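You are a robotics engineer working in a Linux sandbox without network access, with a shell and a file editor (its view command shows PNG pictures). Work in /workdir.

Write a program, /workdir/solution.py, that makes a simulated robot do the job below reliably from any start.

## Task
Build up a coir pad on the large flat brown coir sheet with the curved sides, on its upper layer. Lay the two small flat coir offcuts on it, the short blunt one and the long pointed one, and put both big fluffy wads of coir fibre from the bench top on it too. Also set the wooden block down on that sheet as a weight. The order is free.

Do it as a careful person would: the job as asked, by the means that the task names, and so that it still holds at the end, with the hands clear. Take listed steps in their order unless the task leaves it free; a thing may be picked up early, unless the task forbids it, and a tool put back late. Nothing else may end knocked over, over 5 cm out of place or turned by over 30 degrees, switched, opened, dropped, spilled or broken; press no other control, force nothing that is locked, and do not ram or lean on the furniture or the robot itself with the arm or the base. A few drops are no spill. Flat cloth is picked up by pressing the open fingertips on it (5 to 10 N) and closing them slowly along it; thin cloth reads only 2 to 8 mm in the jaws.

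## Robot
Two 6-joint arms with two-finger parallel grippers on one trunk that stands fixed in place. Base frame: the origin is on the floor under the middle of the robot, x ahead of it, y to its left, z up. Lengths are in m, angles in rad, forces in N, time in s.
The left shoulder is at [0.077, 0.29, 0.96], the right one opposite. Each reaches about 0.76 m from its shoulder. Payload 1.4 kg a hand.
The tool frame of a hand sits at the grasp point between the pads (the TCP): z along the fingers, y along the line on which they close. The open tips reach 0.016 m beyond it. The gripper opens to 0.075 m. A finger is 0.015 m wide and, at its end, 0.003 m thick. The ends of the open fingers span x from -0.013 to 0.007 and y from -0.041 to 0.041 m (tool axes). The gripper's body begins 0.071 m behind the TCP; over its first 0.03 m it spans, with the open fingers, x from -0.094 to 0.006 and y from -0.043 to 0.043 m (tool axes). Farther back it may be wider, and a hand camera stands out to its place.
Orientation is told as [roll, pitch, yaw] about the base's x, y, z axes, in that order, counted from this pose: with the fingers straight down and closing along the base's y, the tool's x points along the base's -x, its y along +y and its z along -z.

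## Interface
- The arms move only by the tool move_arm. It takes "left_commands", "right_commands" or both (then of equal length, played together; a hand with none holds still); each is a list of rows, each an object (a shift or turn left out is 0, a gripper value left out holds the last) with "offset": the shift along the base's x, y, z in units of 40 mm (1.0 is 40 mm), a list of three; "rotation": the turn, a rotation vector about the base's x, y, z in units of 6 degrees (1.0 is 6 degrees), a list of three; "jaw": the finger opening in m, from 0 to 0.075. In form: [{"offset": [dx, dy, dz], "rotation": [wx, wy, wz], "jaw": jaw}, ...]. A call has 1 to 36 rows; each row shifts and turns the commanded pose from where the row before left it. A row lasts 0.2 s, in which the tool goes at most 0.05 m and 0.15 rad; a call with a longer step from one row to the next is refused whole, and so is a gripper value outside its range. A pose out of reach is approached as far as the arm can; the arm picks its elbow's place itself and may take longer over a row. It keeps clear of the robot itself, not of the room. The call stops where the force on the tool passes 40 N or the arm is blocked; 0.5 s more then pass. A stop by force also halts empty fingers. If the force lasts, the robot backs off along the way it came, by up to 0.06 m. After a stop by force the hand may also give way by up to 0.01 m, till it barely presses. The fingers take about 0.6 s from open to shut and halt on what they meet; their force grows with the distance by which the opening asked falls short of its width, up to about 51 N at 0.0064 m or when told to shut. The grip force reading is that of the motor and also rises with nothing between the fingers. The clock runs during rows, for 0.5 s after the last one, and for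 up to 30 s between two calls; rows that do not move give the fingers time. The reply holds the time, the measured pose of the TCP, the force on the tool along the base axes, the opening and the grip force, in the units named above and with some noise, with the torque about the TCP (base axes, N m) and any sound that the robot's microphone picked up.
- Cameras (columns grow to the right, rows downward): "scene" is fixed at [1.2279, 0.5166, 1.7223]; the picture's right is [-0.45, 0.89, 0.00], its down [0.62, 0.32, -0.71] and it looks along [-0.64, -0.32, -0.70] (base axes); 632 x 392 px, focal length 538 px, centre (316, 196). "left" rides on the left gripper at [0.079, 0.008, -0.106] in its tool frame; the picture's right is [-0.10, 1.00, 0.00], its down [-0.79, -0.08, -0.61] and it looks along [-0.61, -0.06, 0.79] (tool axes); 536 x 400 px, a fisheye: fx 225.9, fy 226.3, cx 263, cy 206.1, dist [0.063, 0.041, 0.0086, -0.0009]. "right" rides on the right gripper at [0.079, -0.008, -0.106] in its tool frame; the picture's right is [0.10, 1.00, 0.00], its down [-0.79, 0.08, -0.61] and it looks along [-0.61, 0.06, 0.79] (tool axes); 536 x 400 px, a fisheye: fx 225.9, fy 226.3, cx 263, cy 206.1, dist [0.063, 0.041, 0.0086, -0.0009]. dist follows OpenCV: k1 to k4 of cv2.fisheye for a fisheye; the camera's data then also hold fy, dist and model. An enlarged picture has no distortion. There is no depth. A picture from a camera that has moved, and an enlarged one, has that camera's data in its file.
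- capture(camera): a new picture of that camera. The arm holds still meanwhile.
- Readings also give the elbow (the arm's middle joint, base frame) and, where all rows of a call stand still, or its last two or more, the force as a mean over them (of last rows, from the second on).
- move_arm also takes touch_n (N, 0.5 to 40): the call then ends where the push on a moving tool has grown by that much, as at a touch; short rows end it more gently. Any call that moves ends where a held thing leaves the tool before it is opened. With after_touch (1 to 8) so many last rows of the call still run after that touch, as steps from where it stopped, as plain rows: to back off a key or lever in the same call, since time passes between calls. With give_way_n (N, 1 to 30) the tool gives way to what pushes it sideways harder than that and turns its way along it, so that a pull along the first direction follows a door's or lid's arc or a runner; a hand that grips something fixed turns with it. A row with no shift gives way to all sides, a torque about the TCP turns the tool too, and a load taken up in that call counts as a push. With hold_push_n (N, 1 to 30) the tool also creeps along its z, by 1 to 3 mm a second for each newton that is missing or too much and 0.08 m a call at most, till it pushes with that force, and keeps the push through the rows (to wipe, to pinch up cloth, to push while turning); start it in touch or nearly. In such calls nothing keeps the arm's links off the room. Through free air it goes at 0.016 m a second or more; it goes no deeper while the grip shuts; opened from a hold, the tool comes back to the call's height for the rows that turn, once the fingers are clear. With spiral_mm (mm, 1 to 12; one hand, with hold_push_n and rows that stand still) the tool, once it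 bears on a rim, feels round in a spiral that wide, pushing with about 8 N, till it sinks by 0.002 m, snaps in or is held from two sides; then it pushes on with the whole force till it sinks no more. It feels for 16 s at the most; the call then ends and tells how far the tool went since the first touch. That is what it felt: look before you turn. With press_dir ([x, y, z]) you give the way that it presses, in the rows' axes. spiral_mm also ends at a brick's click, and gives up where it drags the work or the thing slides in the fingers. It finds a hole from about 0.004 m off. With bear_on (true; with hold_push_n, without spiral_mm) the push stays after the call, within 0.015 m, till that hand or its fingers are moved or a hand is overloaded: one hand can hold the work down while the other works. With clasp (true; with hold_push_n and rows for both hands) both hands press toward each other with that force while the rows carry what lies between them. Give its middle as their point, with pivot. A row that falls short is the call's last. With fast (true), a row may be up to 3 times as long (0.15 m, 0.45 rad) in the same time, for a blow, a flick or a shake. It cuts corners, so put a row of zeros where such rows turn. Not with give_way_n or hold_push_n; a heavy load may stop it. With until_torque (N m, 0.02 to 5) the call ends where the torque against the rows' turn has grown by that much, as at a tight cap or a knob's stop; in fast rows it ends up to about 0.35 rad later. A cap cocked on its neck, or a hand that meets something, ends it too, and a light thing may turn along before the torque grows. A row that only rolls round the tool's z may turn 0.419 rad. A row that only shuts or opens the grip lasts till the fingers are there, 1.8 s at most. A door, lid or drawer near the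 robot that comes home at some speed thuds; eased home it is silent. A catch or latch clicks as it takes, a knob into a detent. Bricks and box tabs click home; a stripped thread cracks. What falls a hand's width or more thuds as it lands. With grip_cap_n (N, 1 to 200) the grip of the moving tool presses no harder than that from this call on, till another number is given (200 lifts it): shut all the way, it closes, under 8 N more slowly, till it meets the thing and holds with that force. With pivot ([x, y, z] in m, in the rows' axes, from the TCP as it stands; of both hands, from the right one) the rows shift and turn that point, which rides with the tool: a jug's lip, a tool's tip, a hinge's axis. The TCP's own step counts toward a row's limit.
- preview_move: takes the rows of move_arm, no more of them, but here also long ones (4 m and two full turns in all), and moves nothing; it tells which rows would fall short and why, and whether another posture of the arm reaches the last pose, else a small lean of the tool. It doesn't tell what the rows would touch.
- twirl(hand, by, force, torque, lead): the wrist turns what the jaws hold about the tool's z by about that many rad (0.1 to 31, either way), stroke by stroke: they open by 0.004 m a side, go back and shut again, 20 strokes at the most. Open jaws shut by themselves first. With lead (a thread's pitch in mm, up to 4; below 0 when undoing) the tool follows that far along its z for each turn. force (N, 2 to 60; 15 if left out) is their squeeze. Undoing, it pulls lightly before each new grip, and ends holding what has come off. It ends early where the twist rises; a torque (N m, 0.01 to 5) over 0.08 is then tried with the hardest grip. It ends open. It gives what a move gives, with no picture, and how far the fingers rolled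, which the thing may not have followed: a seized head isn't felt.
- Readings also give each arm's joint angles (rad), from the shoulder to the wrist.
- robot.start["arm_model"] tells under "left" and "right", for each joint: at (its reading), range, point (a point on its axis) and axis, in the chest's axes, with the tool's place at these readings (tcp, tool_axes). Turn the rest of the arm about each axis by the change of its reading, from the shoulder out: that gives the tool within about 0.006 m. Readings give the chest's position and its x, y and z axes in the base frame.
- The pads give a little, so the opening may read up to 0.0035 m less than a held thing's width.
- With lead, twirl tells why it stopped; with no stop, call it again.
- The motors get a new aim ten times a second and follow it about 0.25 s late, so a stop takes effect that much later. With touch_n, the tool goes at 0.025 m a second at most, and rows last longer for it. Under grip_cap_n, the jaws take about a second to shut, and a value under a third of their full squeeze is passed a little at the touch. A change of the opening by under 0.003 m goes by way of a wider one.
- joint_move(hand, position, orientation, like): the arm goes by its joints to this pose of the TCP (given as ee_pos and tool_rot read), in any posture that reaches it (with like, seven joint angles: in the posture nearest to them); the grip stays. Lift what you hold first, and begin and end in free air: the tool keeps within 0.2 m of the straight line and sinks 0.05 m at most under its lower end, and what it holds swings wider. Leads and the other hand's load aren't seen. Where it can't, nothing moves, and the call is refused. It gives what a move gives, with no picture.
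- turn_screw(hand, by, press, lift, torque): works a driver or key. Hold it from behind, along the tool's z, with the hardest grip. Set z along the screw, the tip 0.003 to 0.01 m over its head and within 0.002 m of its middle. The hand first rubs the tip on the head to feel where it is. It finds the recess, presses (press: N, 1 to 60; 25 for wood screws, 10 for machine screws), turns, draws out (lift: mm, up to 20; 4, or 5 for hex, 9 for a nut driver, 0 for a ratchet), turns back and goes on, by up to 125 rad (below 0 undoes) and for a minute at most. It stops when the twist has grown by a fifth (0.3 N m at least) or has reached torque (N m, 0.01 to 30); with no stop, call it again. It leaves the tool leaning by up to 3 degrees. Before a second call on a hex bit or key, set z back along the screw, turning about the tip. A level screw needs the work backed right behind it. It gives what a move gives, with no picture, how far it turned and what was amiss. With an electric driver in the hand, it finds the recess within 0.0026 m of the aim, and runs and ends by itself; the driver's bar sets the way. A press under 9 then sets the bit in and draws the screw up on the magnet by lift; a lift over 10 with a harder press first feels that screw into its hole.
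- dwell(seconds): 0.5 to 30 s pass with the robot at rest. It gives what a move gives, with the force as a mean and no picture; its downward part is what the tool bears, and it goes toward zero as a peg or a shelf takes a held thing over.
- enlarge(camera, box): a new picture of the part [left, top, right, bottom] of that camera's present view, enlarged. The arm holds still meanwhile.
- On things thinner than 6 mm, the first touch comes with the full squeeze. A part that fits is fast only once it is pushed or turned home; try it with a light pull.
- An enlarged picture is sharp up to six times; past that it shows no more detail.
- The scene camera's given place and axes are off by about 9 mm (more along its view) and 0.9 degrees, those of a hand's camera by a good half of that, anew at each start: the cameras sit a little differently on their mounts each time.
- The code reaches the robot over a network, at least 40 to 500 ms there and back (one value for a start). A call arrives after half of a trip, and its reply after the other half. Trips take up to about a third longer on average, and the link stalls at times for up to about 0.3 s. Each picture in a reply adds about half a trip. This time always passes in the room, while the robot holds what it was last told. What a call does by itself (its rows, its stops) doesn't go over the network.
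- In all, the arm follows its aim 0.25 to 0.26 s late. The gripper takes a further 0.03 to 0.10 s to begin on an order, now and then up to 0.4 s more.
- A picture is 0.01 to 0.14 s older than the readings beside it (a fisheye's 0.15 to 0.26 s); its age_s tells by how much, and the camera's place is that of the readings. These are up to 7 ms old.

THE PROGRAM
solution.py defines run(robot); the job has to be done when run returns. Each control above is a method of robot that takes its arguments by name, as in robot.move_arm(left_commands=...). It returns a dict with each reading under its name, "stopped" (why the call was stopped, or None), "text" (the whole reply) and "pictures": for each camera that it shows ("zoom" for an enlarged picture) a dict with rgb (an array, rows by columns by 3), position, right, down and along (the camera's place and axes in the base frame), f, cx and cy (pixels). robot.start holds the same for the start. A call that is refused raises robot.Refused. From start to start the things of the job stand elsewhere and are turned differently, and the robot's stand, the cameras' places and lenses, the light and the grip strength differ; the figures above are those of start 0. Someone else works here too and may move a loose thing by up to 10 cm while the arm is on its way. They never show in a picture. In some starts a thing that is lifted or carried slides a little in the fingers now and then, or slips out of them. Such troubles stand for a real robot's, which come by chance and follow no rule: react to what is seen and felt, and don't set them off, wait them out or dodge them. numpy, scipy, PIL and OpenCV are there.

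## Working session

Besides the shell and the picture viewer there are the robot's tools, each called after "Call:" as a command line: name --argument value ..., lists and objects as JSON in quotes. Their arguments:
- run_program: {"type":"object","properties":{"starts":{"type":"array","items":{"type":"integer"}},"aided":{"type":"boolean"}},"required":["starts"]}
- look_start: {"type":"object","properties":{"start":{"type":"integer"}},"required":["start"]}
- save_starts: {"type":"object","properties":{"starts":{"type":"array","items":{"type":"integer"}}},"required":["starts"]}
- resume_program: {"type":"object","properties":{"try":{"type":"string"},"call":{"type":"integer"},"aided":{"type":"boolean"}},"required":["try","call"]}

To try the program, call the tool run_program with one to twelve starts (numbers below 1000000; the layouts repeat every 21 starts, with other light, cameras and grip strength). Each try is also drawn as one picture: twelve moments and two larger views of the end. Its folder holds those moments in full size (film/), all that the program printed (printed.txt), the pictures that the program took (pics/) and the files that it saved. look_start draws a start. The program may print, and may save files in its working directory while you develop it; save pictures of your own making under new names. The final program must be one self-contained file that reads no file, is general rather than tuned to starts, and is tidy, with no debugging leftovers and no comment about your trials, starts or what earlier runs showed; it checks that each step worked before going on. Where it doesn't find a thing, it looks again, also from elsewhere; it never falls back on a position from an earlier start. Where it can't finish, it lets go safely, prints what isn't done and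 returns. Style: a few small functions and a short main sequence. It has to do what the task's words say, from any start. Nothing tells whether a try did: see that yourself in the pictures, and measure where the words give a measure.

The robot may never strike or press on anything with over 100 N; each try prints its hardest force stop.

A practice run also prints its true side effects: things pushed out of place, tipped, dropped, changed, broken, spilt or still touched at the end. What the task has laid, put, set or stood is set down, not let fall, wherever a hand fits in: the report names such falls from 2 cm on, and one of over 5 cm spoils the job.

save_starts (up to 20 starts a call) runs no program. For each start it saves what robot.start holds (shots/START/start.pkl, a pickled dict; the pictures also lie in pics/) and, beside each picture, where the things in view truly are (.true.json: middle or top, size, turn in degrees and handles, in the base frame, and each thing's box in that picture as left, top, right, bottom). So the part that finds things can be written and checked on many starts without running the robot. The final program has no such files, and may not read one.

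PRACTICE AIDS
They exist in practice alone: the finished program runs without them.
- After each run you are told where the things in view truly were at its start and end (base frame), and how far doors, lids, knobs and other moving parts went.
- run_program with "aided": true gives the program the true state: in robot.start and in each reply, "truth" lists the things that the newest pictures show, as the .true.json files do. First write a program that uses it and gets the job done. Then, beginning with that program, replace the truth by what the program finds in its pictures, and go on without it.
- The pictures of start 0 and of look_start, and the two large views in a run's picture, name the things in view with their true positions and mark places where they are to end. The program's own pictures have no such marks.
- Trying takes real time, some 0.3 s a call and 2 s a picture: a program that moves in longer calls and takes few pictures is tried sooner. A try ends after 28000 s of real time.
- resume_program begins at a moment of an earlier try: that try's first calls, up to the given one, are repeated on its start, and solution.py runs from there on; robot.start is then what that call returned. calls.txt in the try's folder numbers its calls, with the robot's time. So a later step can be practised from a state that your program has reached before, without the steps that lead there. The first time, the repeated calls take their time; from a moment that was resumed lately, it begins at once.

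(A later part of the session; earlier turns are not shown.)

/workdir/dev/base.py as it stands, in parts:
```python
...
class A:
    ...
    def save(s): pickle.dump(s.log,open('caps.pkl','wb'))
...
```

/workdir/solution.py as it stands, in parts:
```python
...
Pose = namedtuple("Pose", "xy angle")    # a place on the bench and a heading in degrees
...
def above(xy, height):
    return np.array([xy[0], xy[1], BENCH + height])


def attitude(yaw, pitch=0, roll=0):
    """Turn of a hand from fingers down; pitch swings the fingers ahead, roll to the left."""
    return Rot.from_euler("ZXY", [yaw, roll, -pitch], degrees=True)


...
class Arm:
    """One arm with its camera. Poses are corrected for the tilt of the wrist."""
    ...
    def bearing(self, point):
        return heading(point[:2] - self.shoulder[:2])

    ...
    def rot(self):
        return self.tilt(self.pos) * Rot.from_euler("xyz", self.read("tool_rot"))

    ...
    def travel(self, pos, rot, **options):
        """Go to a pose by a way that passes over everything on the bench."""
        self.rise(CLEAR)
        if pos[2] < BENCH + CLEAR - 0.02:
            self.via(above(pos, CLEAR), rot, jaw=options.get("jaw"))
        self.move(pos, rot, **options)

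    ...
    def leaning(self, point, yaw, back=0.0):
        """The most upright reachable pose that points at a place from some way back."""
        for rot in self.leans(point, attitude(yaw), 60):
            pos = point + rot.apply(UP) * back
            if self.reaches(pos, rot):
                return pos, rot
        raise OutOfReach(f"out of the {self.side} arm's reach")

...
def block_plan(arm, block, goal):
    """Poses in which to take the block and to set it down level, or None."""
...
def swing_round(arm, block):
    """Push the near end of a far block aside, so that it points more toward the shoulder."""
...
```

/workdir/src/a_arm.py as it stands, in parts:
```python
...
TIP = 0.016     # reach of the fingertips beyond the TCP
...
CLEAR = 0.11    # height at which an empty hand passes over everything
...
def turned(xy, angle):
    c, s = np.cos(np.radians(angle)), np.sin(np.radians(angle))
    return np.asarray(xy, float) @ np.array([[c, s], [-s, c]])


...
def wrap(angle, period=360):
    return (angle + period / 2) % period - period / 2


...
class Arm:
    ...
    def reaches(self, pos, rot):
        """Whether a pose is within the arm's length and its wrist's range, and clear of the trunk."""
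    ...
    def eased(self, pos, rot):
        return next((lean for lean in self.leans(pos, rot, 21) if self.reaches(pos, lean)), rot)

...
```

```bash
cd /workdir; cat src/e_wad.py src/f_main.py; ls runs/051_start221 runs/051_start221/pics | head -120
```

```text
# ---------------------------------------------------------------- wads

def clear_of(blocks, pos, rot):
    """Whether the open fingers and the camera of a hand keep off the block."""
    points = pos + HAND[:, :3] @ tool_axes(rot).T
    for block in blocks:
        inside = np.column_stack([local(block, points[:, :2]), points[:, 2] - BENCH - BLOCK[2] / 2])
        if (np.linalg.norm(np.maximum(abs(inside) - BLOCK / 2, 0), axis=1) < HAND[:, 3]).any():
            return False
    return True


def rim_point(wad, way):
    """The place just inside a wad's rim in some direction of its own axes."""
    along, across = turned(wad.points, -way).T
    return world(wad, turned([np.percentile(along[abs(across) < 0.015], 98) - 0.032, 0], way))


def rim_grip(arm, wad, way, side, blocks):
    """A pose with one finger on the wad and the other down beside its rim, or None."""
    xy = rim_point(wad, way)
    tilts = itertools.product(range(-8, 41, 4), (12, 17, 22, 27, 32))
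    for pitch, roll in sorted(tilts, key=lambda tilt: np.hypot(tilt[0] - 20, 2 * (tilt[1] - 22))):
        rot = attitude(wad.angle + way + 90 * side, pitch, roll * side)
        pos = above(xy, OPEN / 2 * np.sin(np.radians(roll))) + rot.apply(UP) * TIP
        if arm.reaches(pos, rot) and clear_of(blocks, pos, rot):
            return pos, rot
    return None


def wad_plans(arm, job, wad, goal, way):
    """Pairs of poses in which to take a wad and to set it down, the best first."""
    if abs(wrap(wad.angle - goal.angle)) > 90:
        wad = reversed_patch(wad)
    inward = -turned([1, 0], arm.bearing(goal.xy))
    changes = sorted(itertools.product((0, 0.012, 0.024), range(-30, 31, 10)),
                     key=lambda change: 1000 * change[0] + abs(change[1]))
    ways = sorted(way + np.array([0, 30, -30, 180, 60, -60, 90, -90]),
                  key=lambda way: on_sheet(job.sheet, rim_point(wad, way), -0.01))
    for way, side in itertools.product(ways, (-1, 1)):
        take = rim_grip(arm, wad, way, side, job.blocks)
        for (shift, turn), flip in itertools.product(changes, (0, 180)) if take else ():
            laid = Patch(goal.xy + inward * shift, goal.angle + turn + flip, wad.points)
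            put = rim_grip(arm, laid, way, side, job.blocks)
            if put:
                yield take, put
                break


def take_wad(arm, pos, rot):
    creep = np.append(turned([0.006, 0], arm.bearing(pos)), 0)
    arm.travel(pos - creep + UP * 0.034, rot, jaw=OPEN)
    arm.press(8, [{}] * 20)
    arm.press(4, [{}] * 4)
    arm.stroke(4, 0.01)
    arm.grip(18, 0.0015)


def leave_wad(arm, pos, rot):
    """Set a wad down, and feel from a little higher up whether it still clings to the fingers."""
    across = tool_axes(rot)[:, 1]
    away = across * np.sign(across[2]) * [-1, -1, 1]    # toward the lower finger, and up
    for sideways in (0.01, 0.04, 0.07):
        arm.move(pos, rot, step=0.012, within=0.007)
        arm.release(0.055, away * 0.02)
        arm.via(arm.pos + away * sideways + UP * 0.035, rot, jaw=OPEN, step=0.01)
        arm.play([{"jaw": 0}] * 3, grip_cap_n=18)
        if arm.gap < 0.0015:
            return
    raise Failed("it clings to the fingers")


def put_wad(arm, job):
    """Take the nearest wad that is on the bench to the free end of the sheet."""
    near_end_taken = any(local(job.sheet, wad.xy)[0] < 0.02 for wad in job.wads)
    goal, way = (FAR_WAD_GOAL, -90) if near_end_taken else (NEAR_WAD_GOAL, 0)
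    job.blocks = search(arm, job.sheet, BLOCK_SPOTS, job.loose_block)
    wad = choose(search(arm, job.sheet, WAD_SPOTS, job.loose_wads), lambda w: local(job.sheet, w.xy)[0])
    wad, _ = home_in(arm, wad, job.loose_wads, lambda w: -60, 0.2)
    plans = list(itertools.islice(wad_plans(arm, job, wad, on(job.sheet, goal), way), job.tries // 2 + 1))
    if not plans:
        raise Failed("it is out of reach")
    take, (pos, rot) = plans[-1]
    take_wad(arm, *take)
    arm.rise(0.135, step=0.015)
    arm.via(above(pos, 0.135), rot, step=0.02)
    leave_wad(arm, pos + UP * 0.008, rot)


def check_wad(arm, job):
    job.wads = job.laid_wads(job.survey(arm))
    if len(job.wads) < job.number:
        raise Failed("it is not to be seen on the sheet")
    if job.number == 2 and search(arm, job.sheet, WAD_SPOTS[:1], job.loose_wads):
        raise Failed("it is still on the bench")


# ---------------------------------------------------------------- the block

def block_grip(arm, block, along, pitch, most_roll):
    """A pose with the fingers on the long sides of the block, or None."""
    for roll in sorted(range(-most_roll, most_roll + 1, 4), key=abs):
        rot = attitude(block.angle, pitch, roll)
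        pos = above(world(block, [along, 0]), 0.012 + OPEN / 2 * abs(np.sin(np.radians(roll))))
        pos += rot.apply(UP) * TIP * [0, 0, 1]
        if arm.reaches(pos, rot) and arm.reaches(pos + UP * 0.045, rot):
            return pos, rot
    return None


def block_plan(arm, block, goal):
    """Poses in which to take the block and to set it down level, or None."""
    for most_roll, along in itertools.product((0, 12), (-0.005, -0.018, -0.03)):
        for pitch, flip, turn in itertools.product((24, 16, 32, 8, 0, 40), (0, 180), (0, 10)):
            take = block_grip(arm, Pose(block.xy, block.angle + flip), along, pitch, most_roll)
            put = take and block_grip(arm, Pose(goal.xy, goal.angle + turn), along, pitch, 0)
            if put:
                return take, put
    return None


def block_goal(sheet, wads):
    """The place nearest the sheet's middle that the wads leave free."""
    def merit(x):
        room = min([abs(x - local(sheet, wad.xy)[0]) for wad in wads] + [0.105])
        return room - 0.2 * abs(x - BLOCK_GOAL.xy[0])

    best = max(np.arange(-0.05, 0.11, 0.002), key=merit)
    return on(sheet, Pose([best, BLOCK_GOAL.xy[1]], BLOCK_GOAL.angle))


def swing_round(arm, block):
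    """Push the near end of a far block aside, so that it points more toward the shoulder."""
    bearing = arm.bearing(block.xy)
    skew = wrap(block.angle - bearing, 180)
    side, pivot = np.sign(skew), block.xy + turned([0.02, 0], bearing + skew)
    places = [pivot + turned([-0.06, -0.036 * side], bearing + skew + side * turn) for turn in (20, -10, -40)]
    path = [arm.leaning(above(xy, 0.018), bearing - 95 * side, TIP) for xy in places]
    arm.travel(*path[0], jaw=0)
    for pos, rot in path[1:] + path[1:2]:
        arm.move(pos, rot, step=0.008, within=0.008)
    arm.rise(CLEAR)


def block_offset(arm, block):
    """How far to the side of its supposed place the block appears from just over it."""
    seen, quality = fit_block(arm.picture(), block)
    if quality < 0.8 or np.linalg.norm(seen.xy - block.xy) > 0.03 or abs(seen.angle - block.angle) > 12:
        raise Failed("it is no longer where it was")
    return np.append(turned([0, local(block, seen.xy)[1]], block.angle), 0)


def take_block(arm, pos, rot):
    arm.move(pos + UP * 0.034, rot, within=0.003)
    for _ in range(2):
        arm.move(pos, rot, step=0.01, within=0.03)
    if arm.pos[2] > pos[2] + 0.012:
        raise Failed("the fingers did not pass it")
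    arm.grip(200, BLOCK[2] - 0.008)


def leave_block(arm, pos, rot):
    """Carry the block low, bring it in between the wads, and lower it till the sheet bears it."""
    height, lifted = arm.pos[2] - BENCH, arm.pos + UP * 0.035
    arm.move(lifted, arm.eased(lifted, arm.rot), step=0.012, within=0.008)
    arm.via(above(pos - 0.11 * rot.apply([1, 0, 0]), height + 0.028), rot, step=0.02)
    arm.move(above(pos, height + 0.035), rot, step=0.02, within=0.006)
    arm.move(above(pos, height + 0.01), rot, step=0.01, within=0.04)
    arm.press(3, [{}] * 14)
    arm.check()
    arm.release()
    arm.rise(CLEAR, step=0.015)


def set_block(arm, job):
    """Take the block to the middle of the sheet."""
    goal = block_goal(job.sheet, job.wads)
    block = choose(search(arm, job.sheet, BLOCK_SPOTS, job.loose_block), None)
    block, pic = home_in(arm, block, job.loose_block, lambda b: arm.bearing(b.xy) - 60, 0.17)
    in_the_open = fit_block(pic, block)[1] > 1.4
    if in_the_open or job.grain is None:
        job.grain = block_grain(pic, block)
    plan = block_plan(arm, block, goal)
    if not plan:
        swing_round(arm, block)
        raise Failed("it is out of reach")
    (pos, rot), put = plan
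    arm.travel(pos + UP * 0.045, rot, jaw=OPEN, within=0.003)
    if in_the_open and job.tries % 3 < 2:
        pos = pos + 0.6 * block_offset(arm, block)
    take_block(arm, pos, rot)
    leave_block(arm, *put)


def check_block(arm, job):
    pic = job.survey(arm)
    found = [] if job.grain is None else find_grain(pic, job.sheet.xy, 0.22, job.grain)
    if not found or not on_sheet(job.sheet, found[0].xy, 0.045):
        raise Failed("it is not to be seen on the sheet")
    job.blocks = found
    job.wads = job.laid_wads(pic)


def mend_pad(arm, job):
    """Put back a wad that has been pushed off the sheet."""
    if len(job.wads) < 2:
        put_wad(arm, job)


def check_pad(arm, job):
    check_block(arm, job)
    if len(job.wads) < 2:
        raise Failed("a wad is off the sheet")


# ---------------------------------------------------------------- the job

class Job:
    """What is known of the bench, and how far the work has got."""

    def __init__(self, robot):
        self.robot = robot
        self.sheet, self.face = None, None    # the sheet's pose, and how it last looked
        self.blocks, self.grain = [], None    # where the block was last seen, and its top
        self.wads, self.overhangs = [], []    # the wads on the sheet, and what sticks out over its rim
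        self.number, self.tries = 1, 0        # which thing of its kind is at hand, and which try

    def get_bearings(self, arm):
        self.sheet = self.sheet or first_sight(self.robot, arm)
        calibrate(arm, self.sheet)
        arm.lift += view_sheet(arm, self.sheet)[2]
        self.face = sheet_face(self.survey(arm), self.sheet)

    def survey(self, arm):
        self.sheet, pic, _ = view_sheet(arm, self.sheet)
        return pic

    def loose_offcuts(self, pic, near, half):
        return find_offcuts(pic, near, half, self.sheet)

    def loose_wads(self, pic, near, half):
        return [wad for wad in find_wads(pic, near, half, self.sheet, self.blocks)
                if not on_sheet(self.sheet, wad.xy)
                and all(np.linalg.norm(wad.xy - laid.xy) > 0.07 for laid in self.wads)]

    def laid_wads(self, pic):
        return [wad for wad in find_wads(pic, self.sheet.xy, 0.3, self.sheet, self.blocks)
                if on_sheet(self.sheet, wad.xy)]

    def loose_block(self, pic, near, half):
        found = find_block(pic, near, half, self.sheet)
        if self.grain is not None and not (found and fit_block(pic, found[0])[1] > 1.4):
            return find_grain(pic, near, half, self.grain) or found
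        return found

    def trouble_in(self, action, *details):
        """Do something, and return what went wrong, if anything."""
        try:
            action(*details)
        except (Failed, self.robot.Refused, cv2.error, ValueError, IndexError) as trouble:
            return trouble
        return None

    def attempt(self, arm, step, check):
        """Repeat a step till its check passes. Returns the last trouble if it never does."""
        for self.tries in range(TRIES):
            trouble = self.trouble_in(step, arm, self)
            if trouble:
                self.trouble_in(let_go, arm)
            doubt = self.trouble_in(check, arm, self)
            if not doubt:
                return None
        return trouble or doubt

    def work(self, arm, tasks):
        """Let one arm do its tasks and go back to its side."""
        lost = self.trouble_in(self.get_bearings, arm) and self.trouble_in(self.get_bearings, arm)
        for name, self.number, step, check in tasks:
            trouble = lost or self.attempt(arm, step, check)
            if trouble:
                print(f"Not done: {name} ({trouble}).")
        self.trouble_in(arm.park)


def let_go(arm):
    """Set down whatever the hand holds where it is, and get clear."""
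    if arm.load:
        for _ in range(2):
            arm.press(2, [{}] * 30)
    if arm.gap > 0.0008:
        arm.release()
    arm.rise(CLEAR, step=0.015)


def run(robot):
    left, right, job = Arm(robot, "left"), Arm(robot, "right"), Job(robot)
    job.trouble_in(left.park)
    job.work(right, [("the first offcut", 1, lay_offcut, check_offcut),
                     ("the second offcut", 2, lay_offcut, check_offcut),
                     ("the ends of the offcuts", 1, tuck_in, check_rim)])
    job.work(left, [("the first wad", 1, put_wad, check_wad),
                    ("the second wad", 2, put_wad, check_wad),
                    ("the block", 1, set_block, check_block),
                    ("the whole pad", 1, mend_pad, check_pad)])
runs/051_start221:
calls.txt
film
film.png
pics
printed.txt
solution.py

runs/051_start221/pics:
000_left.json
000_left.png
000_right.json
000_right.png
000_scene.json
000_scene.png
002_scene.json
002_scene.png
006_right.json
006_right.png
010_right.json
010_right.png
014_right.json
014_right.png
018_right.json
018_right.png
021_right.json
021_right.png
025_right.json
025_right.png
030_right.json
030_right.png
072_right.json
072_right.png
076_right.json
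076_right.png
082_right.json
082_right.png
120_right.json
120_right.png
124_right.json
124_right.png
127_right.json
127_right.png
130_right.json
130_right.png
135_left.json
135_left.png
138_left.json
138_left.png
142_left.json
142_left.png
145_left.json
145_left.png
149_left.json
149_left.png
152_left.json
152_left.png
156_left.json
156_left.png
159_left.json
159_left.png
183_left.json
183_left.png
186_left.json
186_left.png
189_left.json
189_left.png
193_left.json
193_left.png
213_left.json
213_left.png
216_left.json
216_left.png
220_left.json
220_left.png
223_left.json
223_left.png
230_left.json
230_left.png
250_left.json
250_left.png
253_left.json
253_left.png
```

```bash
cd /workdir; python - <<'EOF'
from PIL import Image
d='runs/051_start221/pics/'
ims=[Image.open(d+n+'.png') for n in ['124_right','130_right','152_left','186_left','216_left','253_left']]
W,H=ims[0].size
o=Image.new('RGB',(W*3,H*2))
for i,m in enumerate(ims): o.paste(m,((i%3)*W,(i//3)*H))
o.save('/tmp/m221.png')
EOF
ls runs/051_start213/pics | grep png | tr '\n' ' '; sed -n 205,260p runs/051_start213/calls.txt | tr '\n' ';'
```

```text
000_left.png 000_right.png 000_scene.png 002_scene.png 006_right.png 010_right.png 014_right.png 018_right.png 021_right.png 025_right.png 030_right.png 070_right.png 073_right.png 079_right.png 124_right.png 128_right.png 131_right.png 134_right.png 139_left.png 144_left.png 147_left.png 150_left.png 153_left.png 157_left.png 160_left.png 164_left.png 189_left.png 192_left.png 195_left.png 199_left.png 219_left.png 223_left.png 226_left.png 229_left.png 233_left.png 240_left.png 243_left.png 246_left.png 252_left.png 255_left.png 258_left.png 264_left.png 267_left.png 270_left.png 275_left.png 279_left.png 282_left.png 287_left.png 290_left.png 294_left.png 299_left.png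 302_left.png 305_left.png 311_left.png 314_left.png 317_left.png 322_left.png 326_left.png 329_left.png 334_left.png 337_left.png 340_left.png 346_left.png 349_left.png 352_left.png 355_left.png 358_left.png 361_left.png 364_left.png 367_left.png 371_left.png 374_left.png 377_left.png 205 373.5 s dwell;206 373.8 s capture;207 376.8 s move_arm;208 378.1 s dwell;209 378.4 s capture;210 381.6 s move_arm;211 385.1 s move_arm;212 386.4 s dwell;213 386.7 s capture;214 390.8 s move_arm;215 392.1 s dwell;216 392.4 s capture;217 395.4 s move_arm;218 396.7 s dwell;219 397.1 s capture;220 400.2 s move_arm;221 403.7 s move_arm;222 405.0 s dwell;223 405.3 s capture;224 409.3 s move_arm;225 410.6 s dwell;226 411.0 s capture;227 413.9 s move_arm;228 415.3 s dwell;229 415.6 s capture;230 418.7 s move_arm;231 422.1 s move_arm;232 423.4 s dwell;233 423.8 s capture;234 427.8 s move_arm;235 429.2 s dwell;236 429.5 s capture;237 432.6 s move_arm;238 433.9 s dwell;239 434.2 s capture;240 437.4 s move_arm;241 440.8 s move_arm;242 442.3 s dwell;243 442.6 s capture;244 446.6 s move_arm;245 447.9 s dwell;246 448.3 s capture;247 451.2 s move_arm;248 452.6 s dwell;249 452.9 s capture;250 456.1 s move_arm;251 459.5 s move_arm;252 460.8 s dwell;253 461.2 s capture;254 465.1 s move_arm;255 466.5 s dwell;256 466.8 s capture;257 469.7 s move_arm;258 471.1 s dwell;259 471.4 s capture;260 474.6 s move_arm;
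```

View /tmp/m221.png

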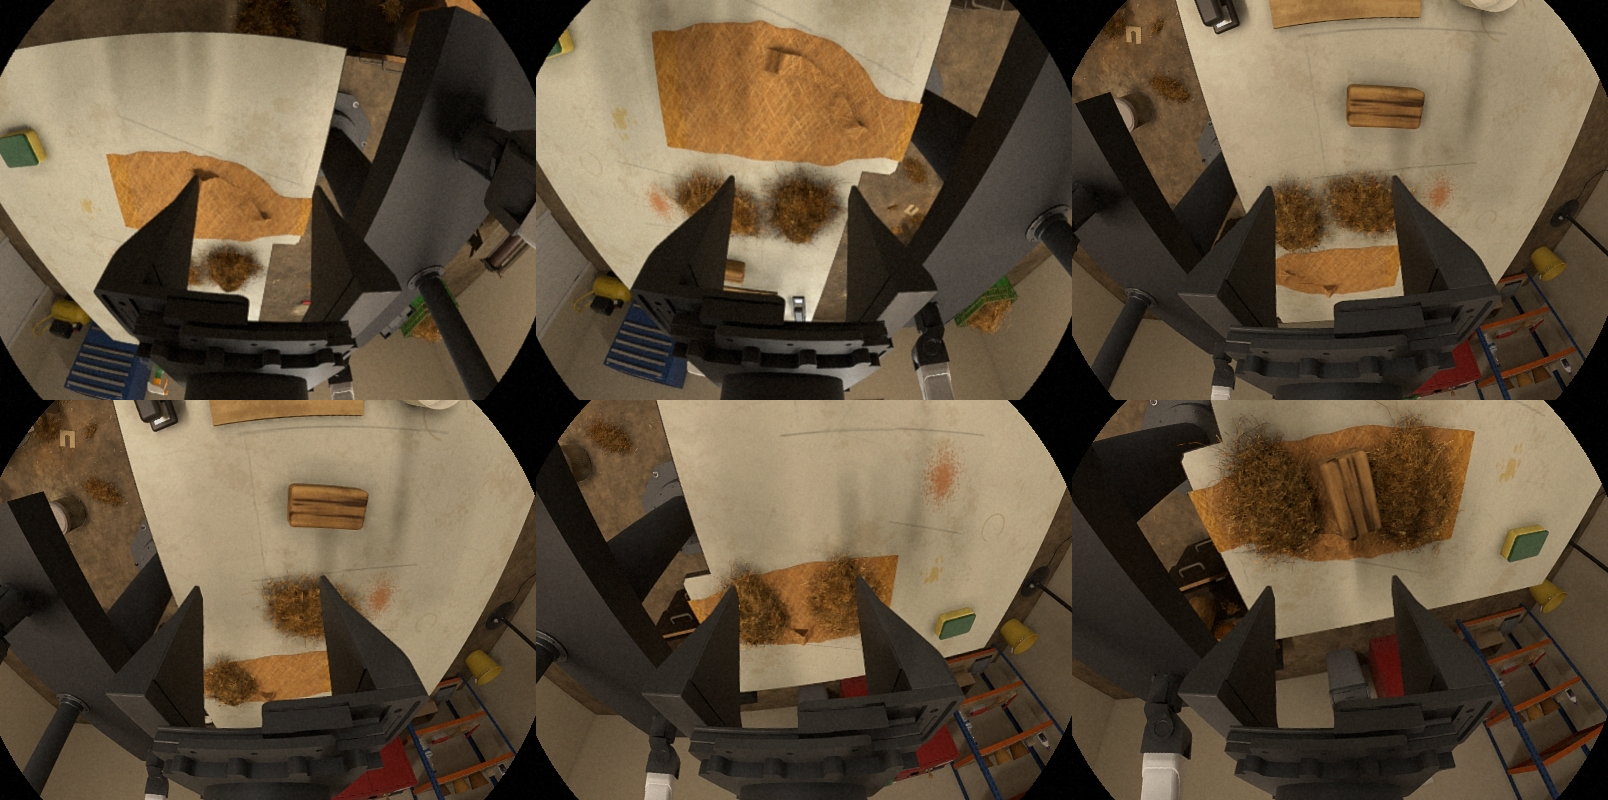

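View /workdir/runs/051_start213/film.png

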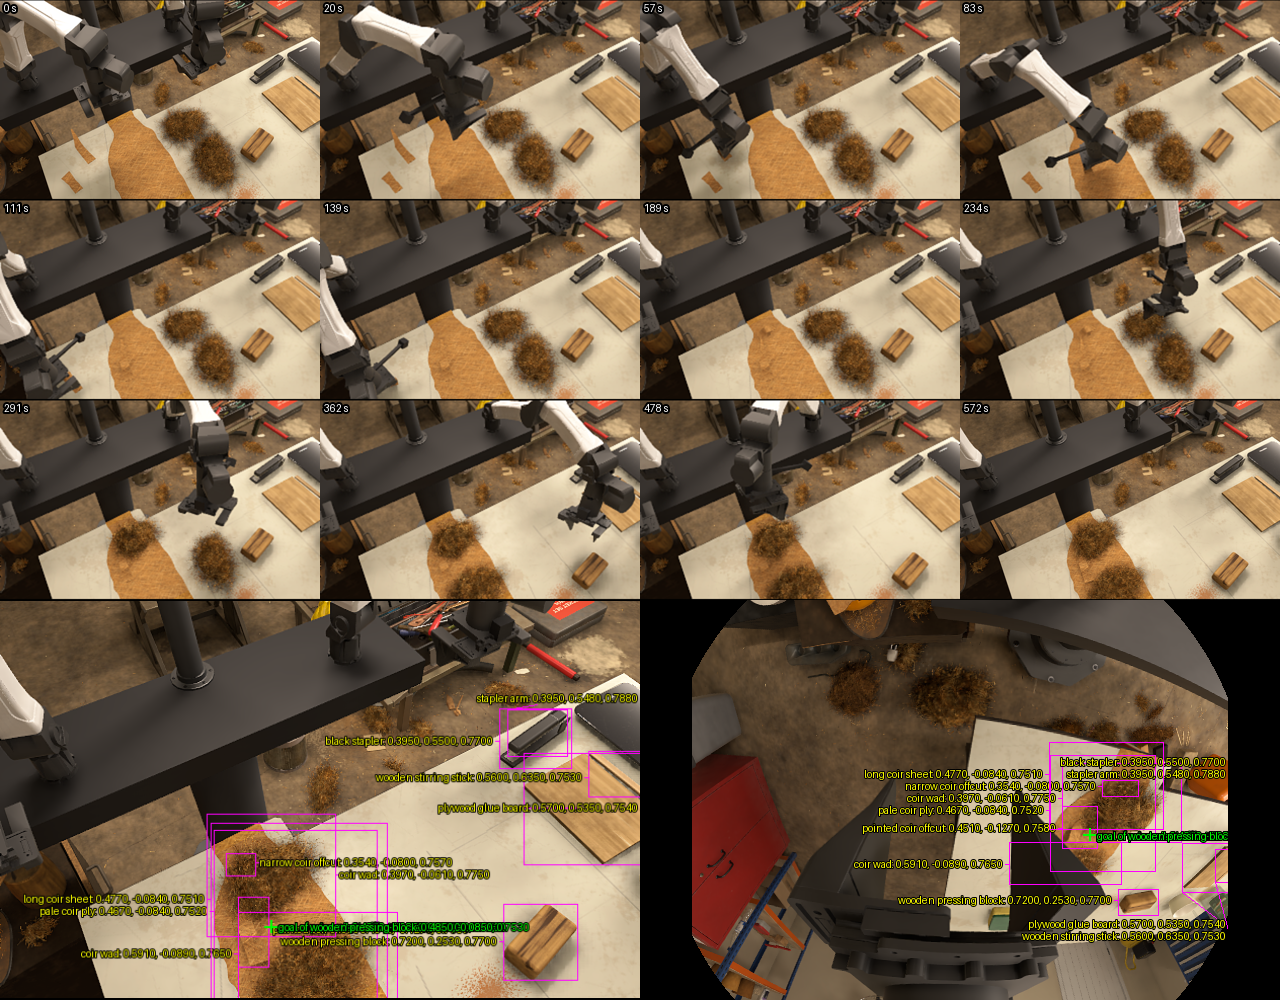

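```bash
cd /workdir; python - <<'EOF'
from PIL import Image
d='runs/051_start221/pics/'
a=Image.open(d+'072_right.png').crop((100,0,420,220)).resize((960,660),Image.BICUBIC)
b=Image.open(d+'130_right.png').crop((100,0,420,220)).resize((960,660),Image.BICUBIC)
o=Image.new('RGB',(1920,660)); o.paste(a,(0,0)); o.paste(b,(960,0)); o.save('/tmp/z221.png')
EOF
cat > /tmp/sw.py <<'EOF'
import sys; sys.path.insert(0,'/workdir')
from solution import *
class R:
    class Refused(Exception): pass
    def __init__(s,pos,rot):
        s.p=np.array(pos); s.r=rot; s.start=s.rd()
    def rd(s): return {'left_ee_pos':s.p.copy(),'left_tool_rot':s.r.as_euler('xyz'),'left_finger_gap':0.07,'stopped':None}
    def move_arm(s,left_commands,**k):
        t=[np.linalg.norm(np.radians(np.array(r.get('rotation',[0,0,0]))*6)) for r in left_commands]
        print(len(t),np.round(t,3))
        for r in left_commands:
            s.p=s.p+np.array(r.get('offset',[0,0,0]))*0.04; s.r=Rot.from_rotvec(np.array(r.get('rotation',[0,0,0]))*6,degrees=True)*s.r
        return s.rd()
b=Pose(np.array([0.72,0.253]),13.)
r=R([0.3,0.3,0.95],attitude(0)); a=Arm(r,'left')
for ang in (13,103,-13,-17):
    b=Pose(np.array([0.72,0.253]),ang)
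    print(ang, block_plan(a,b,Pose(np.array([0.485,-0.07]),-82)) is not None)
b=Pose(np.array([0.72,0.253]),13.)
a.travel(*a.leaning(above(b.xy,0),a.bearing(b.xy)-60,0.17))
print(a.pos,a.rot.as_euler('ZXY',degrees=True))
swing_round(a,b)
EOF
python /tmp/sw.py; cat runs/051_start213/pics/000_scene.json | head -5; ls shots | head -30 | tr '\n' ' '; grep -A12 'pressing block' shots/3/pics/000_scene.true.json | head -40
```

```text
13 True
103 False
-13 True
-17 True
14 [0.085 0.085 0.086 0.086 0.087 0.087 0.088 0.088 0.089 0.089 0.09  0.09
 0.091 0.091]
[0.63521471 0.25903774 0.89722432] [-60.38321033  25.65890627 -16.10211375]
9 [0.07  0.07  0.069 0.068 0.068 0.067 0.067 0.066 0.065]
3 [0.017 0.017 0.017]
5 [0.021 0.021 0.021 0.021 0.021]
5 [0.021 0.021 0.021 0.021 0.021]
5 [0.021 0.021 0.021 0.021 0.021]
3 [0.017 0.017 0.017]
{"position": [0.8359, -0.191, 1.5988], "right": [0.4967, 0.8679, 0.0], "down": [0.7012, -0.4014, -0.5892], "along": [-0.5114, 0.2927, -0.808], "f": 532.0, "cx": 316.0, "cy": 196.0, "age_s": 0.07}0 1 10 100 101 102 103 104 105 106 107 108 109 11 110 111 112 113 114 115 116 117 118 119 12 120 121 122 123 124 {"time_s": 0.0, "things": [{"name": "narrow coir offcut", "centre": [0.43, -0.3, 0.751], "corners": [[0.468, -0.303, 0.751], [0.464, -0.276, 0.751], [0.388, -0.296, 0.751], [0.4, -0.327, 0.751]], "top_z": 0.751, "own_corners": [[0.388, -0.296, 0.751], [0.4, -0.327, 0.751], [0.468, -0.303, 0.751], [0.464, -0.276, 0.751]], "lies_open": 1.0, "box": [204, 343, 254, 376]}, {"name": "pale coir ply", "centre": [0.465, -0.079, 0.752], "corners": [[0.632, -0.176, 0.752], [0.637, 0.007, 0.752], [0.296, -0.015, 0.752], [0.299, -0.114, 0.752]], "top_z": 0.752, "own_corners": [[0.296, -0.015, 0.752], [0.299, -0.114, 0.752], [0.632, -0.176, 0.752], [0.637, 0.007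, 0.752]], "lies_open": 1.0, "box": [253, 216, 434, 377]}, {"name": "pointed coir offcut", "centre": [0.317, -0.232, 0.751], "corners": [[0.397, -0.233, 0.751], [0.392, -0.204, 0.751], [0.239, -0.234, 0.751], [0.239, -0.24, 0.751]], "top_z": 0.751, "own_corners": [[0.239, -0.234, 0.751], [0.239, -0.24, 0.751], [0.397, -0.233, 0.751], [0.392, -0.204, 0.751]], "lies_open": 1.0, "box": [180, 272, 253, 319]}, {"name": "coir wad", "centre": [0.433, 0.113, 0.77], "corners": [[0.447, 0.181, 0.767], [0.412, 0.179, 0.764], [0.397, 0.066, 0.765], [0.472, 0.068, 0.765]], "top_z": 0.799, "box": [321, 163, 421, 260]}, {"name": "coir wad", "centre": [0.601, 0.132, 0.763], "corners": [[0.673, 0.107, 0.753], [0.67, 0.15, 0.76], [0.517, 0.177, 0.76], [0.593, 0.07, 0.76]], "top_z": 0.782, "box": [396, 192, 506, 305]}, {"name": "wooden pressing block", "centre": [0.632, 0.28, 0.77], "size": [0.11, 0.058, 0.04], "yaw": 106.0, "tilt": 0, "foot_top_z": [0.75, 0.79], "box": [479, 175, 518, 228]}, {"name": "long coir sheet", "centre": [0.475, -0.079, 0.751], "corners": [[0.672, -0.176, 0.751], [0.679, 0.004, 0.751], [0.276, -0.014, 0.751], [0.278, -0.114, 0.751]], "top_z": 0.751, "own_corners": [[0.276, -0.014, 0.751], [0.278, -0.114, 0.751], [0.672, -0.176, 0.751], [0.679, 0.004, 0.751]], "lies_open": 1.0, "box": [252, 214, 454, 392]}, {"name": "stapler arm", "centre": [0.395, 0.548, 0.788], "moves": "turns", "axis": [0.99, 0.14, 0.0], "pivot": [0.385, 0.619, 0.779], "now": -0.0, "shut_open": [0.0, 5.0], "box": [442, 72, 471, 111]}, {"name": "black stapler", "centre": [0.395, 0.55, 0.77], "size": [0.17, 0.038, 0.04], "yaw": -82.0, "tilt": 0, "foot_top_z": [0.75, 0.79], "box": [436, 72, 474, 122]}]}
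```

View /tmp/z221.png

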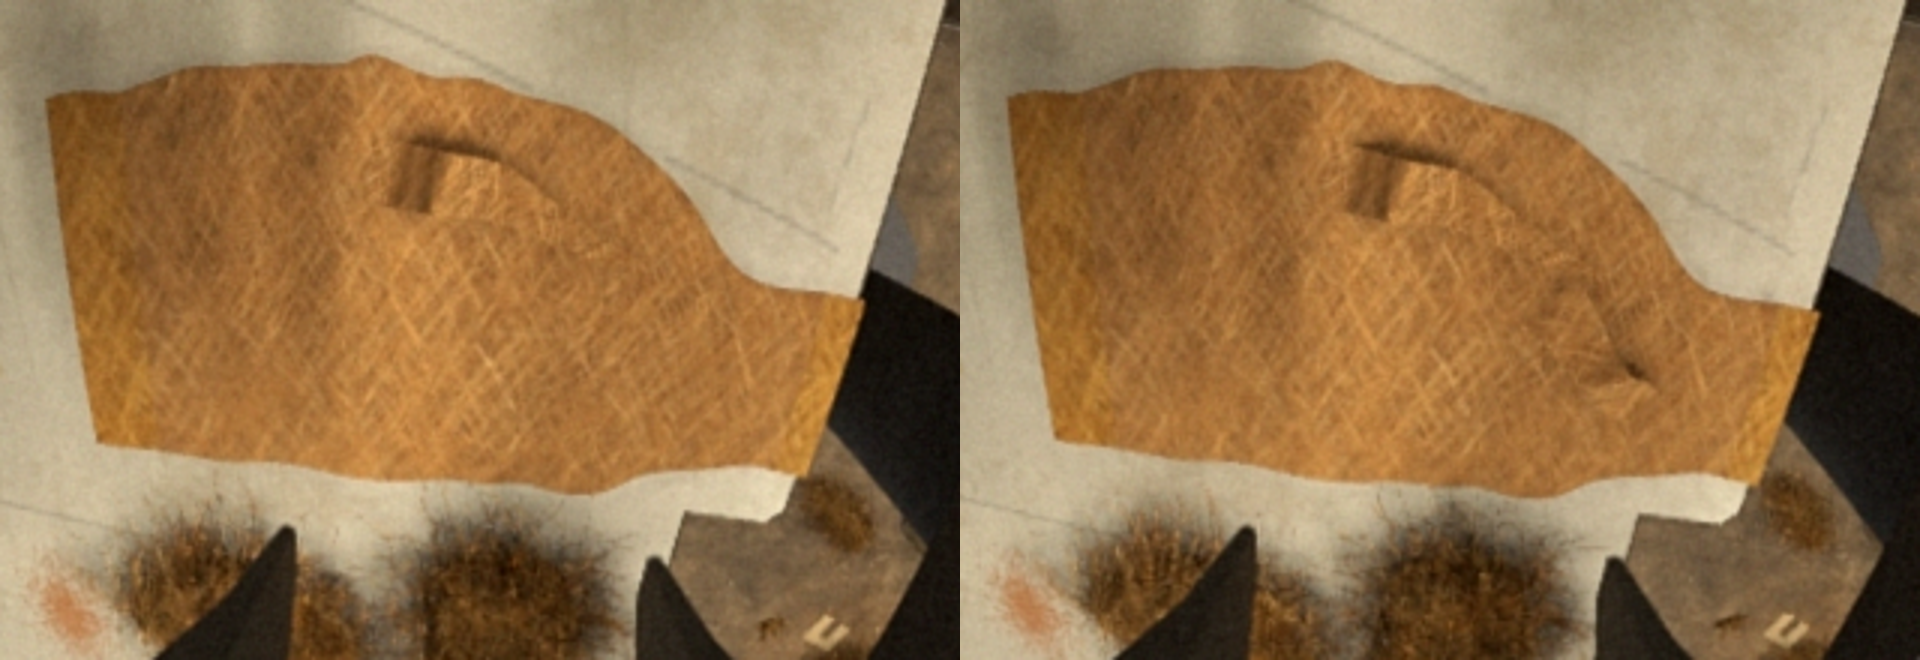

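```bash
cd /workdir; sed -i 's/^b=Pose(np.array(\[0.72,0.253\]),13.)/b=Pose(np.array([0.72,0.253]),103.)/' /tmp/sw.py; cat >> /tmp/sw.py <<'EOF'
bearing = a.bearing(b.xy); skew = wrap(b.angle - bearing, 180)
side, pivot = np.sign(skew), b.xy + turned([0.02, 0], bearing + skew)
places = [pivot + turned([-0.06, -0.036 * side], bearing + skew + side * turn) for turn in (20, -10, -40)]
print(bearing,skew,side)
for xy in places:
    p,r=a.leaning(above(xy, 0.018), bearing - 95 * side, TIP); print(xy,p,r.as_euler('ZXY',degrees=True), a.reaches(above(p,CLEAR),r), a.eased(above(p,CLEAR),r).as_euler('ZXY',degrees=True))
EOF
python /tmp/sw.py; sed -n 160,212p runs/051_start213/calls.txt | tr '\n' ';'; cat src/d_offcut.py
```

```text
13 True
103 False
-13 True
-17 True
14 [0.085 0.085 0.086 0.086 0.087 0.087 0.088 0.088 0.089 0.089 0.09  0.09
 0.091 0.091]
[0.63521471 0.25903774 0.89722432] [-60.38321033  25.65890627 -16.10211375]
33 [0.093 0.088 0.112 0.089 0.09  0.09  0.091 0.4   0.091 0.091 0.09  0.09
 0.09  0.089 0.089 0.089 0.088 0.088 0.088 0.087 0.087 0.087 0.086 0.086
 0.086 0.404 0.082 0.08  0.079 0.078 0.077 0.076 0.075]
3 [0. 0. 0.]
5 [0.032 0.032 0.032 0.032 0.032]
5 [0.031 0.031 0.031 0.031 0.031]
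5 [0.031 0.031 0.031 0.031 0.031]
3 [0. 0. 0.]
-4.073277859198019 -72.92672214080199 -1.0
[0.76754284 0.28867807] [0.75565405 0.28886831 0.77870609] [ 91.83710681 -47.96707624   2.04616512] True [ 91.83710681 -47.96707624   2.04616512]
[0.73419333 0.30280921] [0.72412429 0.30276726 0.78043434] [ 91.12398053 -38.99665529   0.55708834] True [ 91.12398053 -38.99665529   0.55708834]
[0.69824623 0.29837238] [0.69024626 0.29839278 0.78185641] [ 91.09264196 -29.99420135   0.61934095] False [ 91.13303307 -32.99347769   0.69663181]
160 283.5 s capture;161 286.1 s move_arm;162 287.5 s dwell;163 287.8 s capture;164 290.1 s move_arm;165 291.4 s dwell;166 291.7 s capture;167 294.5 s move_arm;168 295.7 s move_arm;169 300.6 s move_arm;170 302.2 s move_arm;171 308.0 s move_arm;172 313.7 s move_arm;173 315.6 s move_arm;174 318.3 s move_arm;175 319.7 s move_arm;176 322.5 s move_arm;177 325.2 s move_arm;178 327.7 s move_arm;179 329.3 s move_arm;180 335.2 s move_arm;181 336.4 s move_arm;182 338.5 s move_arm;183 339.8 s dwell;184 340.1 s capture;185 342.7 s move_arm;186 344.0 s dwell;187 344.3 s capture;188 346.8 s move_arm;189 348.1 s dwell;190 348.4 s capture;191 351.0 s move_arm;192 352.3 s dwell;193 352.6 s capture;194 354.7 s move_arm;195 356.0 s move_arm;196 357.3 s dwell;197 357.7 s capture;198 360.3 s move_arm;199 361.8 s move_arm;200 362.8 s move_arm;201 366.5 s move_arm;202 367.8 s dwell;203 368.1 s capture;204 372.2 s move_arm;205 373.5 s dwell;206 373.8 s capture;207 376.8 s move_arm;208 378.1 s dwell;209 378.4 s capture;210 381.6 s move_arm;211 385.1 s move_arm;212 386.4 s dwell;# ---------------------------------------------------------------- getting one's bearings

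def first_sight(robot, arm):
    """The rough pose of the sheet, from the fixed camera or else from a hand's."""
    middle = np.array([0.45, 0.0])
    found = find_sheet(robot.capture(camera="scene")["pictures"]["scene"], middle, 0.5)
    for y in (0.0, -0.15, 0.1, -0.3):
        found = found or find_sheet(arm.look(middle + [0, y], -90 * arm.sign, 0.26), middle, 0.5)
    if found is None:
        raise Failed("the large sheet is not to be seen")
    return found[0]


def first_good(action, choices):
    """What an action gives with the first of some choices that lets it work."""
    for choice in choices[:-1]:
        with contextlib.suppress(Failed):
            return action(*choice)
    return action(*choices[-1])


def calibrate(arm, sheet):
    """Measure the errors of a hand's camera and wrist, from pictures of the sheet."""
    def look(x, aside, back):
        return arm.look(world(sheet, [x, 0]) + [0, aside * arm.sign], -90 * arm.sign, back)

    def mount(x, aside):
        return mount_error(look(x, aside, 0.095))

    def wrist(aside, back):
        return wrist_error([look(x, aside, back) for x in (-0.07, 0.08)], sheet.xy)

    arm.mount += first_good(mount, [(0.03, 0.06), (0.01, 0.035), (0.05, 0.085), (0.06, 0.035), (0.0, 0.085)])
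    turn = first_good(wrist, [(0.04, 0.16), (0.06, 0.14), (0.02, 0.19)])
    arm.sag += attitude(-arm.bearing(sheet.xy)).apply(turn)


def view_sheet(arm, sheet):
    """Look at the whole sheet. Gives its pose, the picture, and the error of the hand's height."""
    for aside, back in ((0.0, 0.22), (0.04, 0.26), (-0.04, 0.26)):
        pic = arm.look(sheet.xy + [0, aside], -90 * arm.sign, back)
        found = find_sheet(pic, sheet.xy, 0.4, sheet.angle + np.arange(-48, 49, 6))
        if found and abs(found[1] - 1) < 0.07:
            return found[0], pic, (pic["position"][2] - BENCH) * (1 / found[1] - 1)
    raise Failed("the large sheet is not to be seen")


def search(arm, sheet, spots, find):
    """Look at one spot after another, in the sheet's axes, and list what the first good look shows."""
    for spot in world(sheet, spots):
        with contextlib.suppress(OutOfReach):
            found = find(arm.look(spot, -90 * arm.sign, 0.24), spot, 0.3)
            if found:
                return found
    return []


def choose(things, key):
    if not things:
        raise Failed("it is not to be seen")
    return min(things, key=key)


def home_in(arm, thing, find, yaw_of, back):
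    """Look at a thing from straight over it, and follow it if it has moved. Gives it and the picture."""
    for extra in (0, 0, 0.08, 0, 0, 0.12, 0, 0):
        yaw = yaw_of(thing)
        pic = arm.look(thing.xy, yaw, back + extra)
        found = find(pic, thing.xy, 0.18 + extra)
        if found:
            last, thing = thing, choose(found, lambda t: np.linalg.norm(t.xy - thing.xy))
            steady = np.linalg.norm(thing.xy - last.xy) < 0.025 and abs(wrap(yaw_of(thing) - yaw)) < 30
            if steady and not extra:
                return thing, pic
    raise Failed("it was lost from sight")


# ---------------------------------------------------------------- offcuts

def kind_of(strip):
    return POINTED if np.ptp(strip.points[:, 0]) > 0.092 else BLUNT


def pinch_line(strip):
    """The stretch of a strip's midline on which the fingertips go."""
    along, across = strip.points.T
    middle = max(along.max() - 0.047, (along.max() + along.min()) / 2)
    reach = min(0.03, 0.35 * np.ptp(along))
    ends = world(strip, [[x, across[abs(along - x) < 0.006].mean()]
                         for x in (middle - reach, middle + reach)])
    return Pose(ends.mean(0), heading(ends[1] - ends[0]))


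def easiest_turn(arm, poses, turns):
    """Of some turns of the hand against a thing, the one that twists the wrist least."""
    return min(turns, key=lambda turn: max(abs(wrap(p.angle + turn - arm.bearing(p.xy))) for p in poses))


def level_fingertips(arm, force):
    """Roll the pressing hand till the load passes from one fingertip to the other; settle between."""
    yaw = arm.rot.as_euler("ZXY", degrees=True)[0]
    axis = attitude(yaw).apply([1, 0, 0])
    roll = lambda: arm.rot.as_euler("ZXY", degrees=True)[1]
    rolls, moments = [], []
    for _ in range(12):
        arm.press(force, [{"rotation": (-axis * 0.1).tolist()}] * 2)
        rolls.append(roll())
        moments.append(axis @ arm.read("moment"))
        if len(rolls) > 2 and min(moments[-2:]) > min(moments) + 0.8 * force * arm.gap:
            break
    else:
        raise Failed("the fingertips did not both come to bear")
    middle = (min(moments) + max(moments)) / 2
    n = np.flatnonzero(np.array(moments[:-1]) < middle)[-1]
    level = np.interp(middle, moments[n:n + 2], rolls[n:n + 2])
    for _ in range(3):
        arm.press(force, [{"rotation": (axis * (level - roll()) / 6).tolist()}, {}])


def pinch(arm, xy, yaw, behind, opening):
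    """Press both fingertips on a strip and close them slowly, so that it rises in a loop."""
    rot = attitude(yaw, roll=4)
    xy = xy - turned([behind, 0], yaw)               # the fingertips bear on their far corners
    xy = xy - turned([0.003, 0], arm.bearing(xy))    # a pressing hand creeps outward
    arm.move(above(xy, 0.06), rot, jaw=opening, within=0.02)
    arm.move(above(xy, TIP + 0.014), rot, within=0.002)
    arm.press(6, [{}] * 10)
    level_fingertips(arm, 6)
    arm.press(3, [{}] * 5)
    arm.stroke(3, 0.03)
    arm.stroke(3, 0)
    arm.grip(200, 0.0008)


def pat(arm, xy, rot):
    """Press out the crease that a pinch leaves."""
    arm.move(above(xy, 0.06), rot, jaw=0.008, within=0.008)
    arm.move(above(xy, 0.03), rot, step=0.01)
    arm.press(4, [{}] * 16)
    arm.rise(0.07, step=0.01)


def lay_offcut(arm, job):
    """Take the longest offcut that is on the bench to the sheet."""
    def turn(pose):
        return easiest_turn(arm, [pose, goal] if kind is POINTED else [pose], (90, -90))

    strip = choose(search(arm, job.sheet, OFFCUT_SPOTS, job.loose_offcuts), lambda s: -np.ptp(s.points[:, 0]))
    kind = kind_of(strip)
    goal = on(job.sheet, kind.goal)
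    strip, _ = home_in(arm, strip, job.loose_offcuts, lambda s: wrap(s.angle + turn(s)), 0.085)
    line, opening = pinch_line(strip), min(OPEN, np.ptp(strip.points[:, 0]) - 0.008)
    yaw = wrap(goal.angle + turn(strip if kind is POINTED else goal))
    pos, rot = first_good(arm.leaning, [(above(xy, 0.03), yaw) for xy in np.linspace(goal.xy, job.sheet.xy)])
    pinch(arm, line.xy, wrap(line.angle + turn(strip)), kind.behind, opening)
    arm.rise(kind.height, step=0.015)
    arm.via(above(pos[:2] - turned([kind.lead, 0], goal.angle), kind.height), rot, step=0.02)
    arm.move(pos, rot, step=0.012)
    arm.release(0.055, -kind.sink * UP)
    arm.rise(0.07, step=0.015)
    pat(arm, pos, rot)


def check_offcut(arm, job):
    face = sheet_face(job.survey(arm), job.sheet)
    if not something_new(job.face, face):
        raise Failed("it is not to be seen on the sheet")
    if job.number == 2 and search(arm, job.sheet, OFFCUT_SPOTS[:2], job.loose_offcuts):
        raise Failed("it is still on the bench")
    job.face = face


def tuck_in(arm, job):
    """Sweep what sticks out over the rim onto the sheet, with the fingertips just clear of it."""
    for points in job.overhangs:
        way = Pose(points.mean(0), heading(world(job.sheet, [0.04, 0.02]) - points.mean(0)))
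        along = local(way, points)[:, 0]
        start, end = (above(world(way, [x, 0]), 0.026) for x in (along.min() - 0.025, along.max() + 0.07))
        arm.travel(*arm.leaning(start, way.angle), jaw=0.045, within=0.002)
        arm.move(*arm.leaning(end, way.angle), step=0.006, within=0.01)
        arm.rise(CLEAR, step=0.015)


def check_rim(arm, job):
    job.overhangs = find_overhangs(job.survey(arm), job.sheet)
    if job.overhangs:
        raise Failed("one sticks out over the sheet's rim")
```

```bash
cd /workdir; cat build.sh; ls dev; cat dev/dbg.py 2>/dev/null || cat src/*dbg*; cat dev/rs.sh dev/lg.sh dev/ed.py; grep -l swing_round runs/*/printed.txt | head -20
```

```text
#!/bin/bash
# build.sh final | build.sh dbg [extra file]
cd /workdir; cat src/[a-z]_*.py > solution.py
[ "$1" = dbg ] && cat src/dbg.py $2 >> solution.py
python -m py_compile solution.py
base.py
cu.py
ed.py
ev.py
evo.py
final_v1.py
final_v2.py
geo.py
lg.sh
mont.py
off.py
pinch.py
plot.py
pm.py
pnp.py
recal.py
rs.sh
sfm.py
skip.py
sn.py
t.py
t1.py
t10.py
t11.py
t12.py
t13.py
t14.py
t15.py
t16.py
t17.py
t18.py
t19.py
t2.py
t20.py
t3.py
t4.py
t5.py
t6.py
t7.py
t8.py
t9.py
tipoff.py
x1.py
x2.py
x3.py
x4.py
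x5.py
x6.py
x7.py
x8.py
x8h.py
x9.py


# ---- development only
import pickle, sys, time
np.set_printoptions(precision=4, suppress=True, linewidth=200)
_LOG = open("log.txt", "w"); TRUTH = {}; _N = [0]
def log(*a): print(*a, file=_LOG, flush=True)
def res(*a): print(*a, file=open("res.txt", "a")); log("##", *a)
def mm(v): return ",".join("%d" % round(x * 1000) for x in np.ravel(v))
def note(r):
    t = r.get("truth")
    if t: TRUTH["now"] = t["things"] if isinstance(t, dict) else t
def thing(n): return [o for o in TRUTH.get("now", []) if n in o["name"]]
def plypose():
    o = [o for o in thing("ply") if "coir" in o["name"]][0]; c = np.array(o["own_corners"])
    return np.array(o["centre"]), heading(c[2] + c[3] - c[0] - c[1]) + 3.4
def brief(arm):
    if not thing("coir ply"): return ""
    P, a = plypose(); near = min([o for n in ("offcut", "wad", "block") for o in thing(n)], key=lambda o: np.linalg.norm((o["centre"] - arm.pos)[:2]))
    low = min(c[2] for c in near["corners"]) if "corners" in near else near["foot_top_z"][0]
    return "\n        ply %s %.0f | %s %s low %s %s" % (mm(P[:2]), a, near["name"][:8], mm(near["centre"]), mm(low), near.get("tilt", ""))
_play = Arm.play
def _play2(self, rows, **k):
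    _play(self, rows, **k); r = self.reading; note(r); h = self.side
    who = "<".join(sys._getframe(i).f_code.co_name for i in (2, 3, 4))
    log(h[0], who, len(rows), "t", r["time_s"], mm(self.pos), np.round(self.rot.as_euler("ZXY", degrees=True), 1), "F", r[h + "_wrist_force"], "M", r[h + "_moment"], "g", r[h + "_finger_gap"], r[h + "_grasp_force"], (r["stopped"] or "")[:90], "REACH" if "out of reach" in r["text"] else "", brief(self))
Arm.play = _play2
_picture = Arm.picture
def _picture2(self):
    p = _picture(self); _N[0] += 1
    who = "<".join(sys._getframe(i).f_code.co_name for i in (1, 2, 3))
    q = dict(p); q["rgb"] = cv2.imencode(".png", p["rgb"])[1]; q["truth"] = TRUTH.get("now"); q["who"] = who; q["side"] = self.side
    pickle.dump(q, open("p%03d.pkl" % _N[0], "wb")); log("picture", _N[0], who)
    return p
Arm.picture = _picture2
def state():
    if not thing("coir ply"): return ""
    P, a = plypose(); s = "ply %s %.0f" % (mm(P[:2]), a)
    for n in ("pointed", "narrow", "wad", "block"):
        for o in thing(n): s += " | %s %s" % (n[:3], mm(attitude(-a).apply(np.array(o["centre"]) - P))) + (" y%d t%s" % (o["yaw"], o.get("tilt")) if n == "block" else "") + (" %.2f" % o["lies_open"] if n[0] in "pn" else "")
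    return s
_Finit = Failed.__init__
def _Finit2(self, *a): _Finit(self, *a); res("   FAILED p%d" % _N[0], "<".join(sys._getframe(i).f_code.co_name for i in (2, 3, 4, 5, 6)), str(a[0])[:100])
Failed.__init__ = _Finit2
_gb = Job.get_bearings
def _gb2(self, arm): _gb(self, arm); res("   calib", arm.side, "mount", mm(arm.mount), "sag", np.round(np.degrees(arm.sag), 1), "lift", mm(arm.lift))
Job.get_bearings = _gb2
_attempt = Job.attempt; SKIP = []
def _attempt2(self, arm, step, check):
    name = step.__name__ + str(self.number)
    if any(k in name for k in SKIP): return
    r = _attempt(self, arm, step, check); res(name, "tries", self.tries + 1, "t", arm.reading["time_s"], "p%d" % _N[0], state()); return r
Job.attempt = _attempt2
_grip = Arm.grip
def _grip2(self, *a): _grip(self, *a); res("   grip", self.gap, mm(self.pos), np.round(self.rot.as_euler("ZXY", degrees=True)))
Arm.grip = _grip2
_release = Arm.release
def _release2(self, *a):
    if self.load: res("   release", self.gap, mm(self.pos), np.round(self.rot.as_euler("ZXY", degrees=True)))
    _release(self, *a)
Arm.release = _release2
#!/bin/bash
for d in /workdir/runs/$1_*; do echo "== ${d##*/}: tries $(grep -o 'tries [0-9]*' $d/res.txt | cut -d' ' -f2 | tr '\n' ' ')"; grep FAILED $d/res.txt | grep -v "check_" | sed 's/<trouble_in.*_attempt2//; s/<trouble_in[^ ]*//' | cut -c1-150 | head -12; tail -1 $d/res.txt | sed 's/.* ply/   ply/'; done
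#!/bin/bash
# lg.sh dir from to
sed -n "/$2/,/$3/p" $1/log.txt | python -c "
import sys,re
t=sys.stdin.read().replace('\n        ',' || ').replace('_play2<','')
t=re.sub(r' M \[[^\]]*\]','',t); t=re.sub(r' +',' ',t)
print(t)"
import re
def sub(f,a,b):
    f='/workdir/src/'+f; s=open(f).read(); assert s.count(a)==1,(f,a,s.count(a)); open(f,'w').write(s.replace(a,b))
def fn(f,name,new):
    f='/workdir/src/'+f; s=open(f).read()
    i=s.index('\ndef %s('%name)+1; j=re.search(r'\n\n\n(?=\S)|\n*\Z',s[i:]).start()+i
    open(f,'w').write(s[:i]+new.strip('\n')+s[j:])
```

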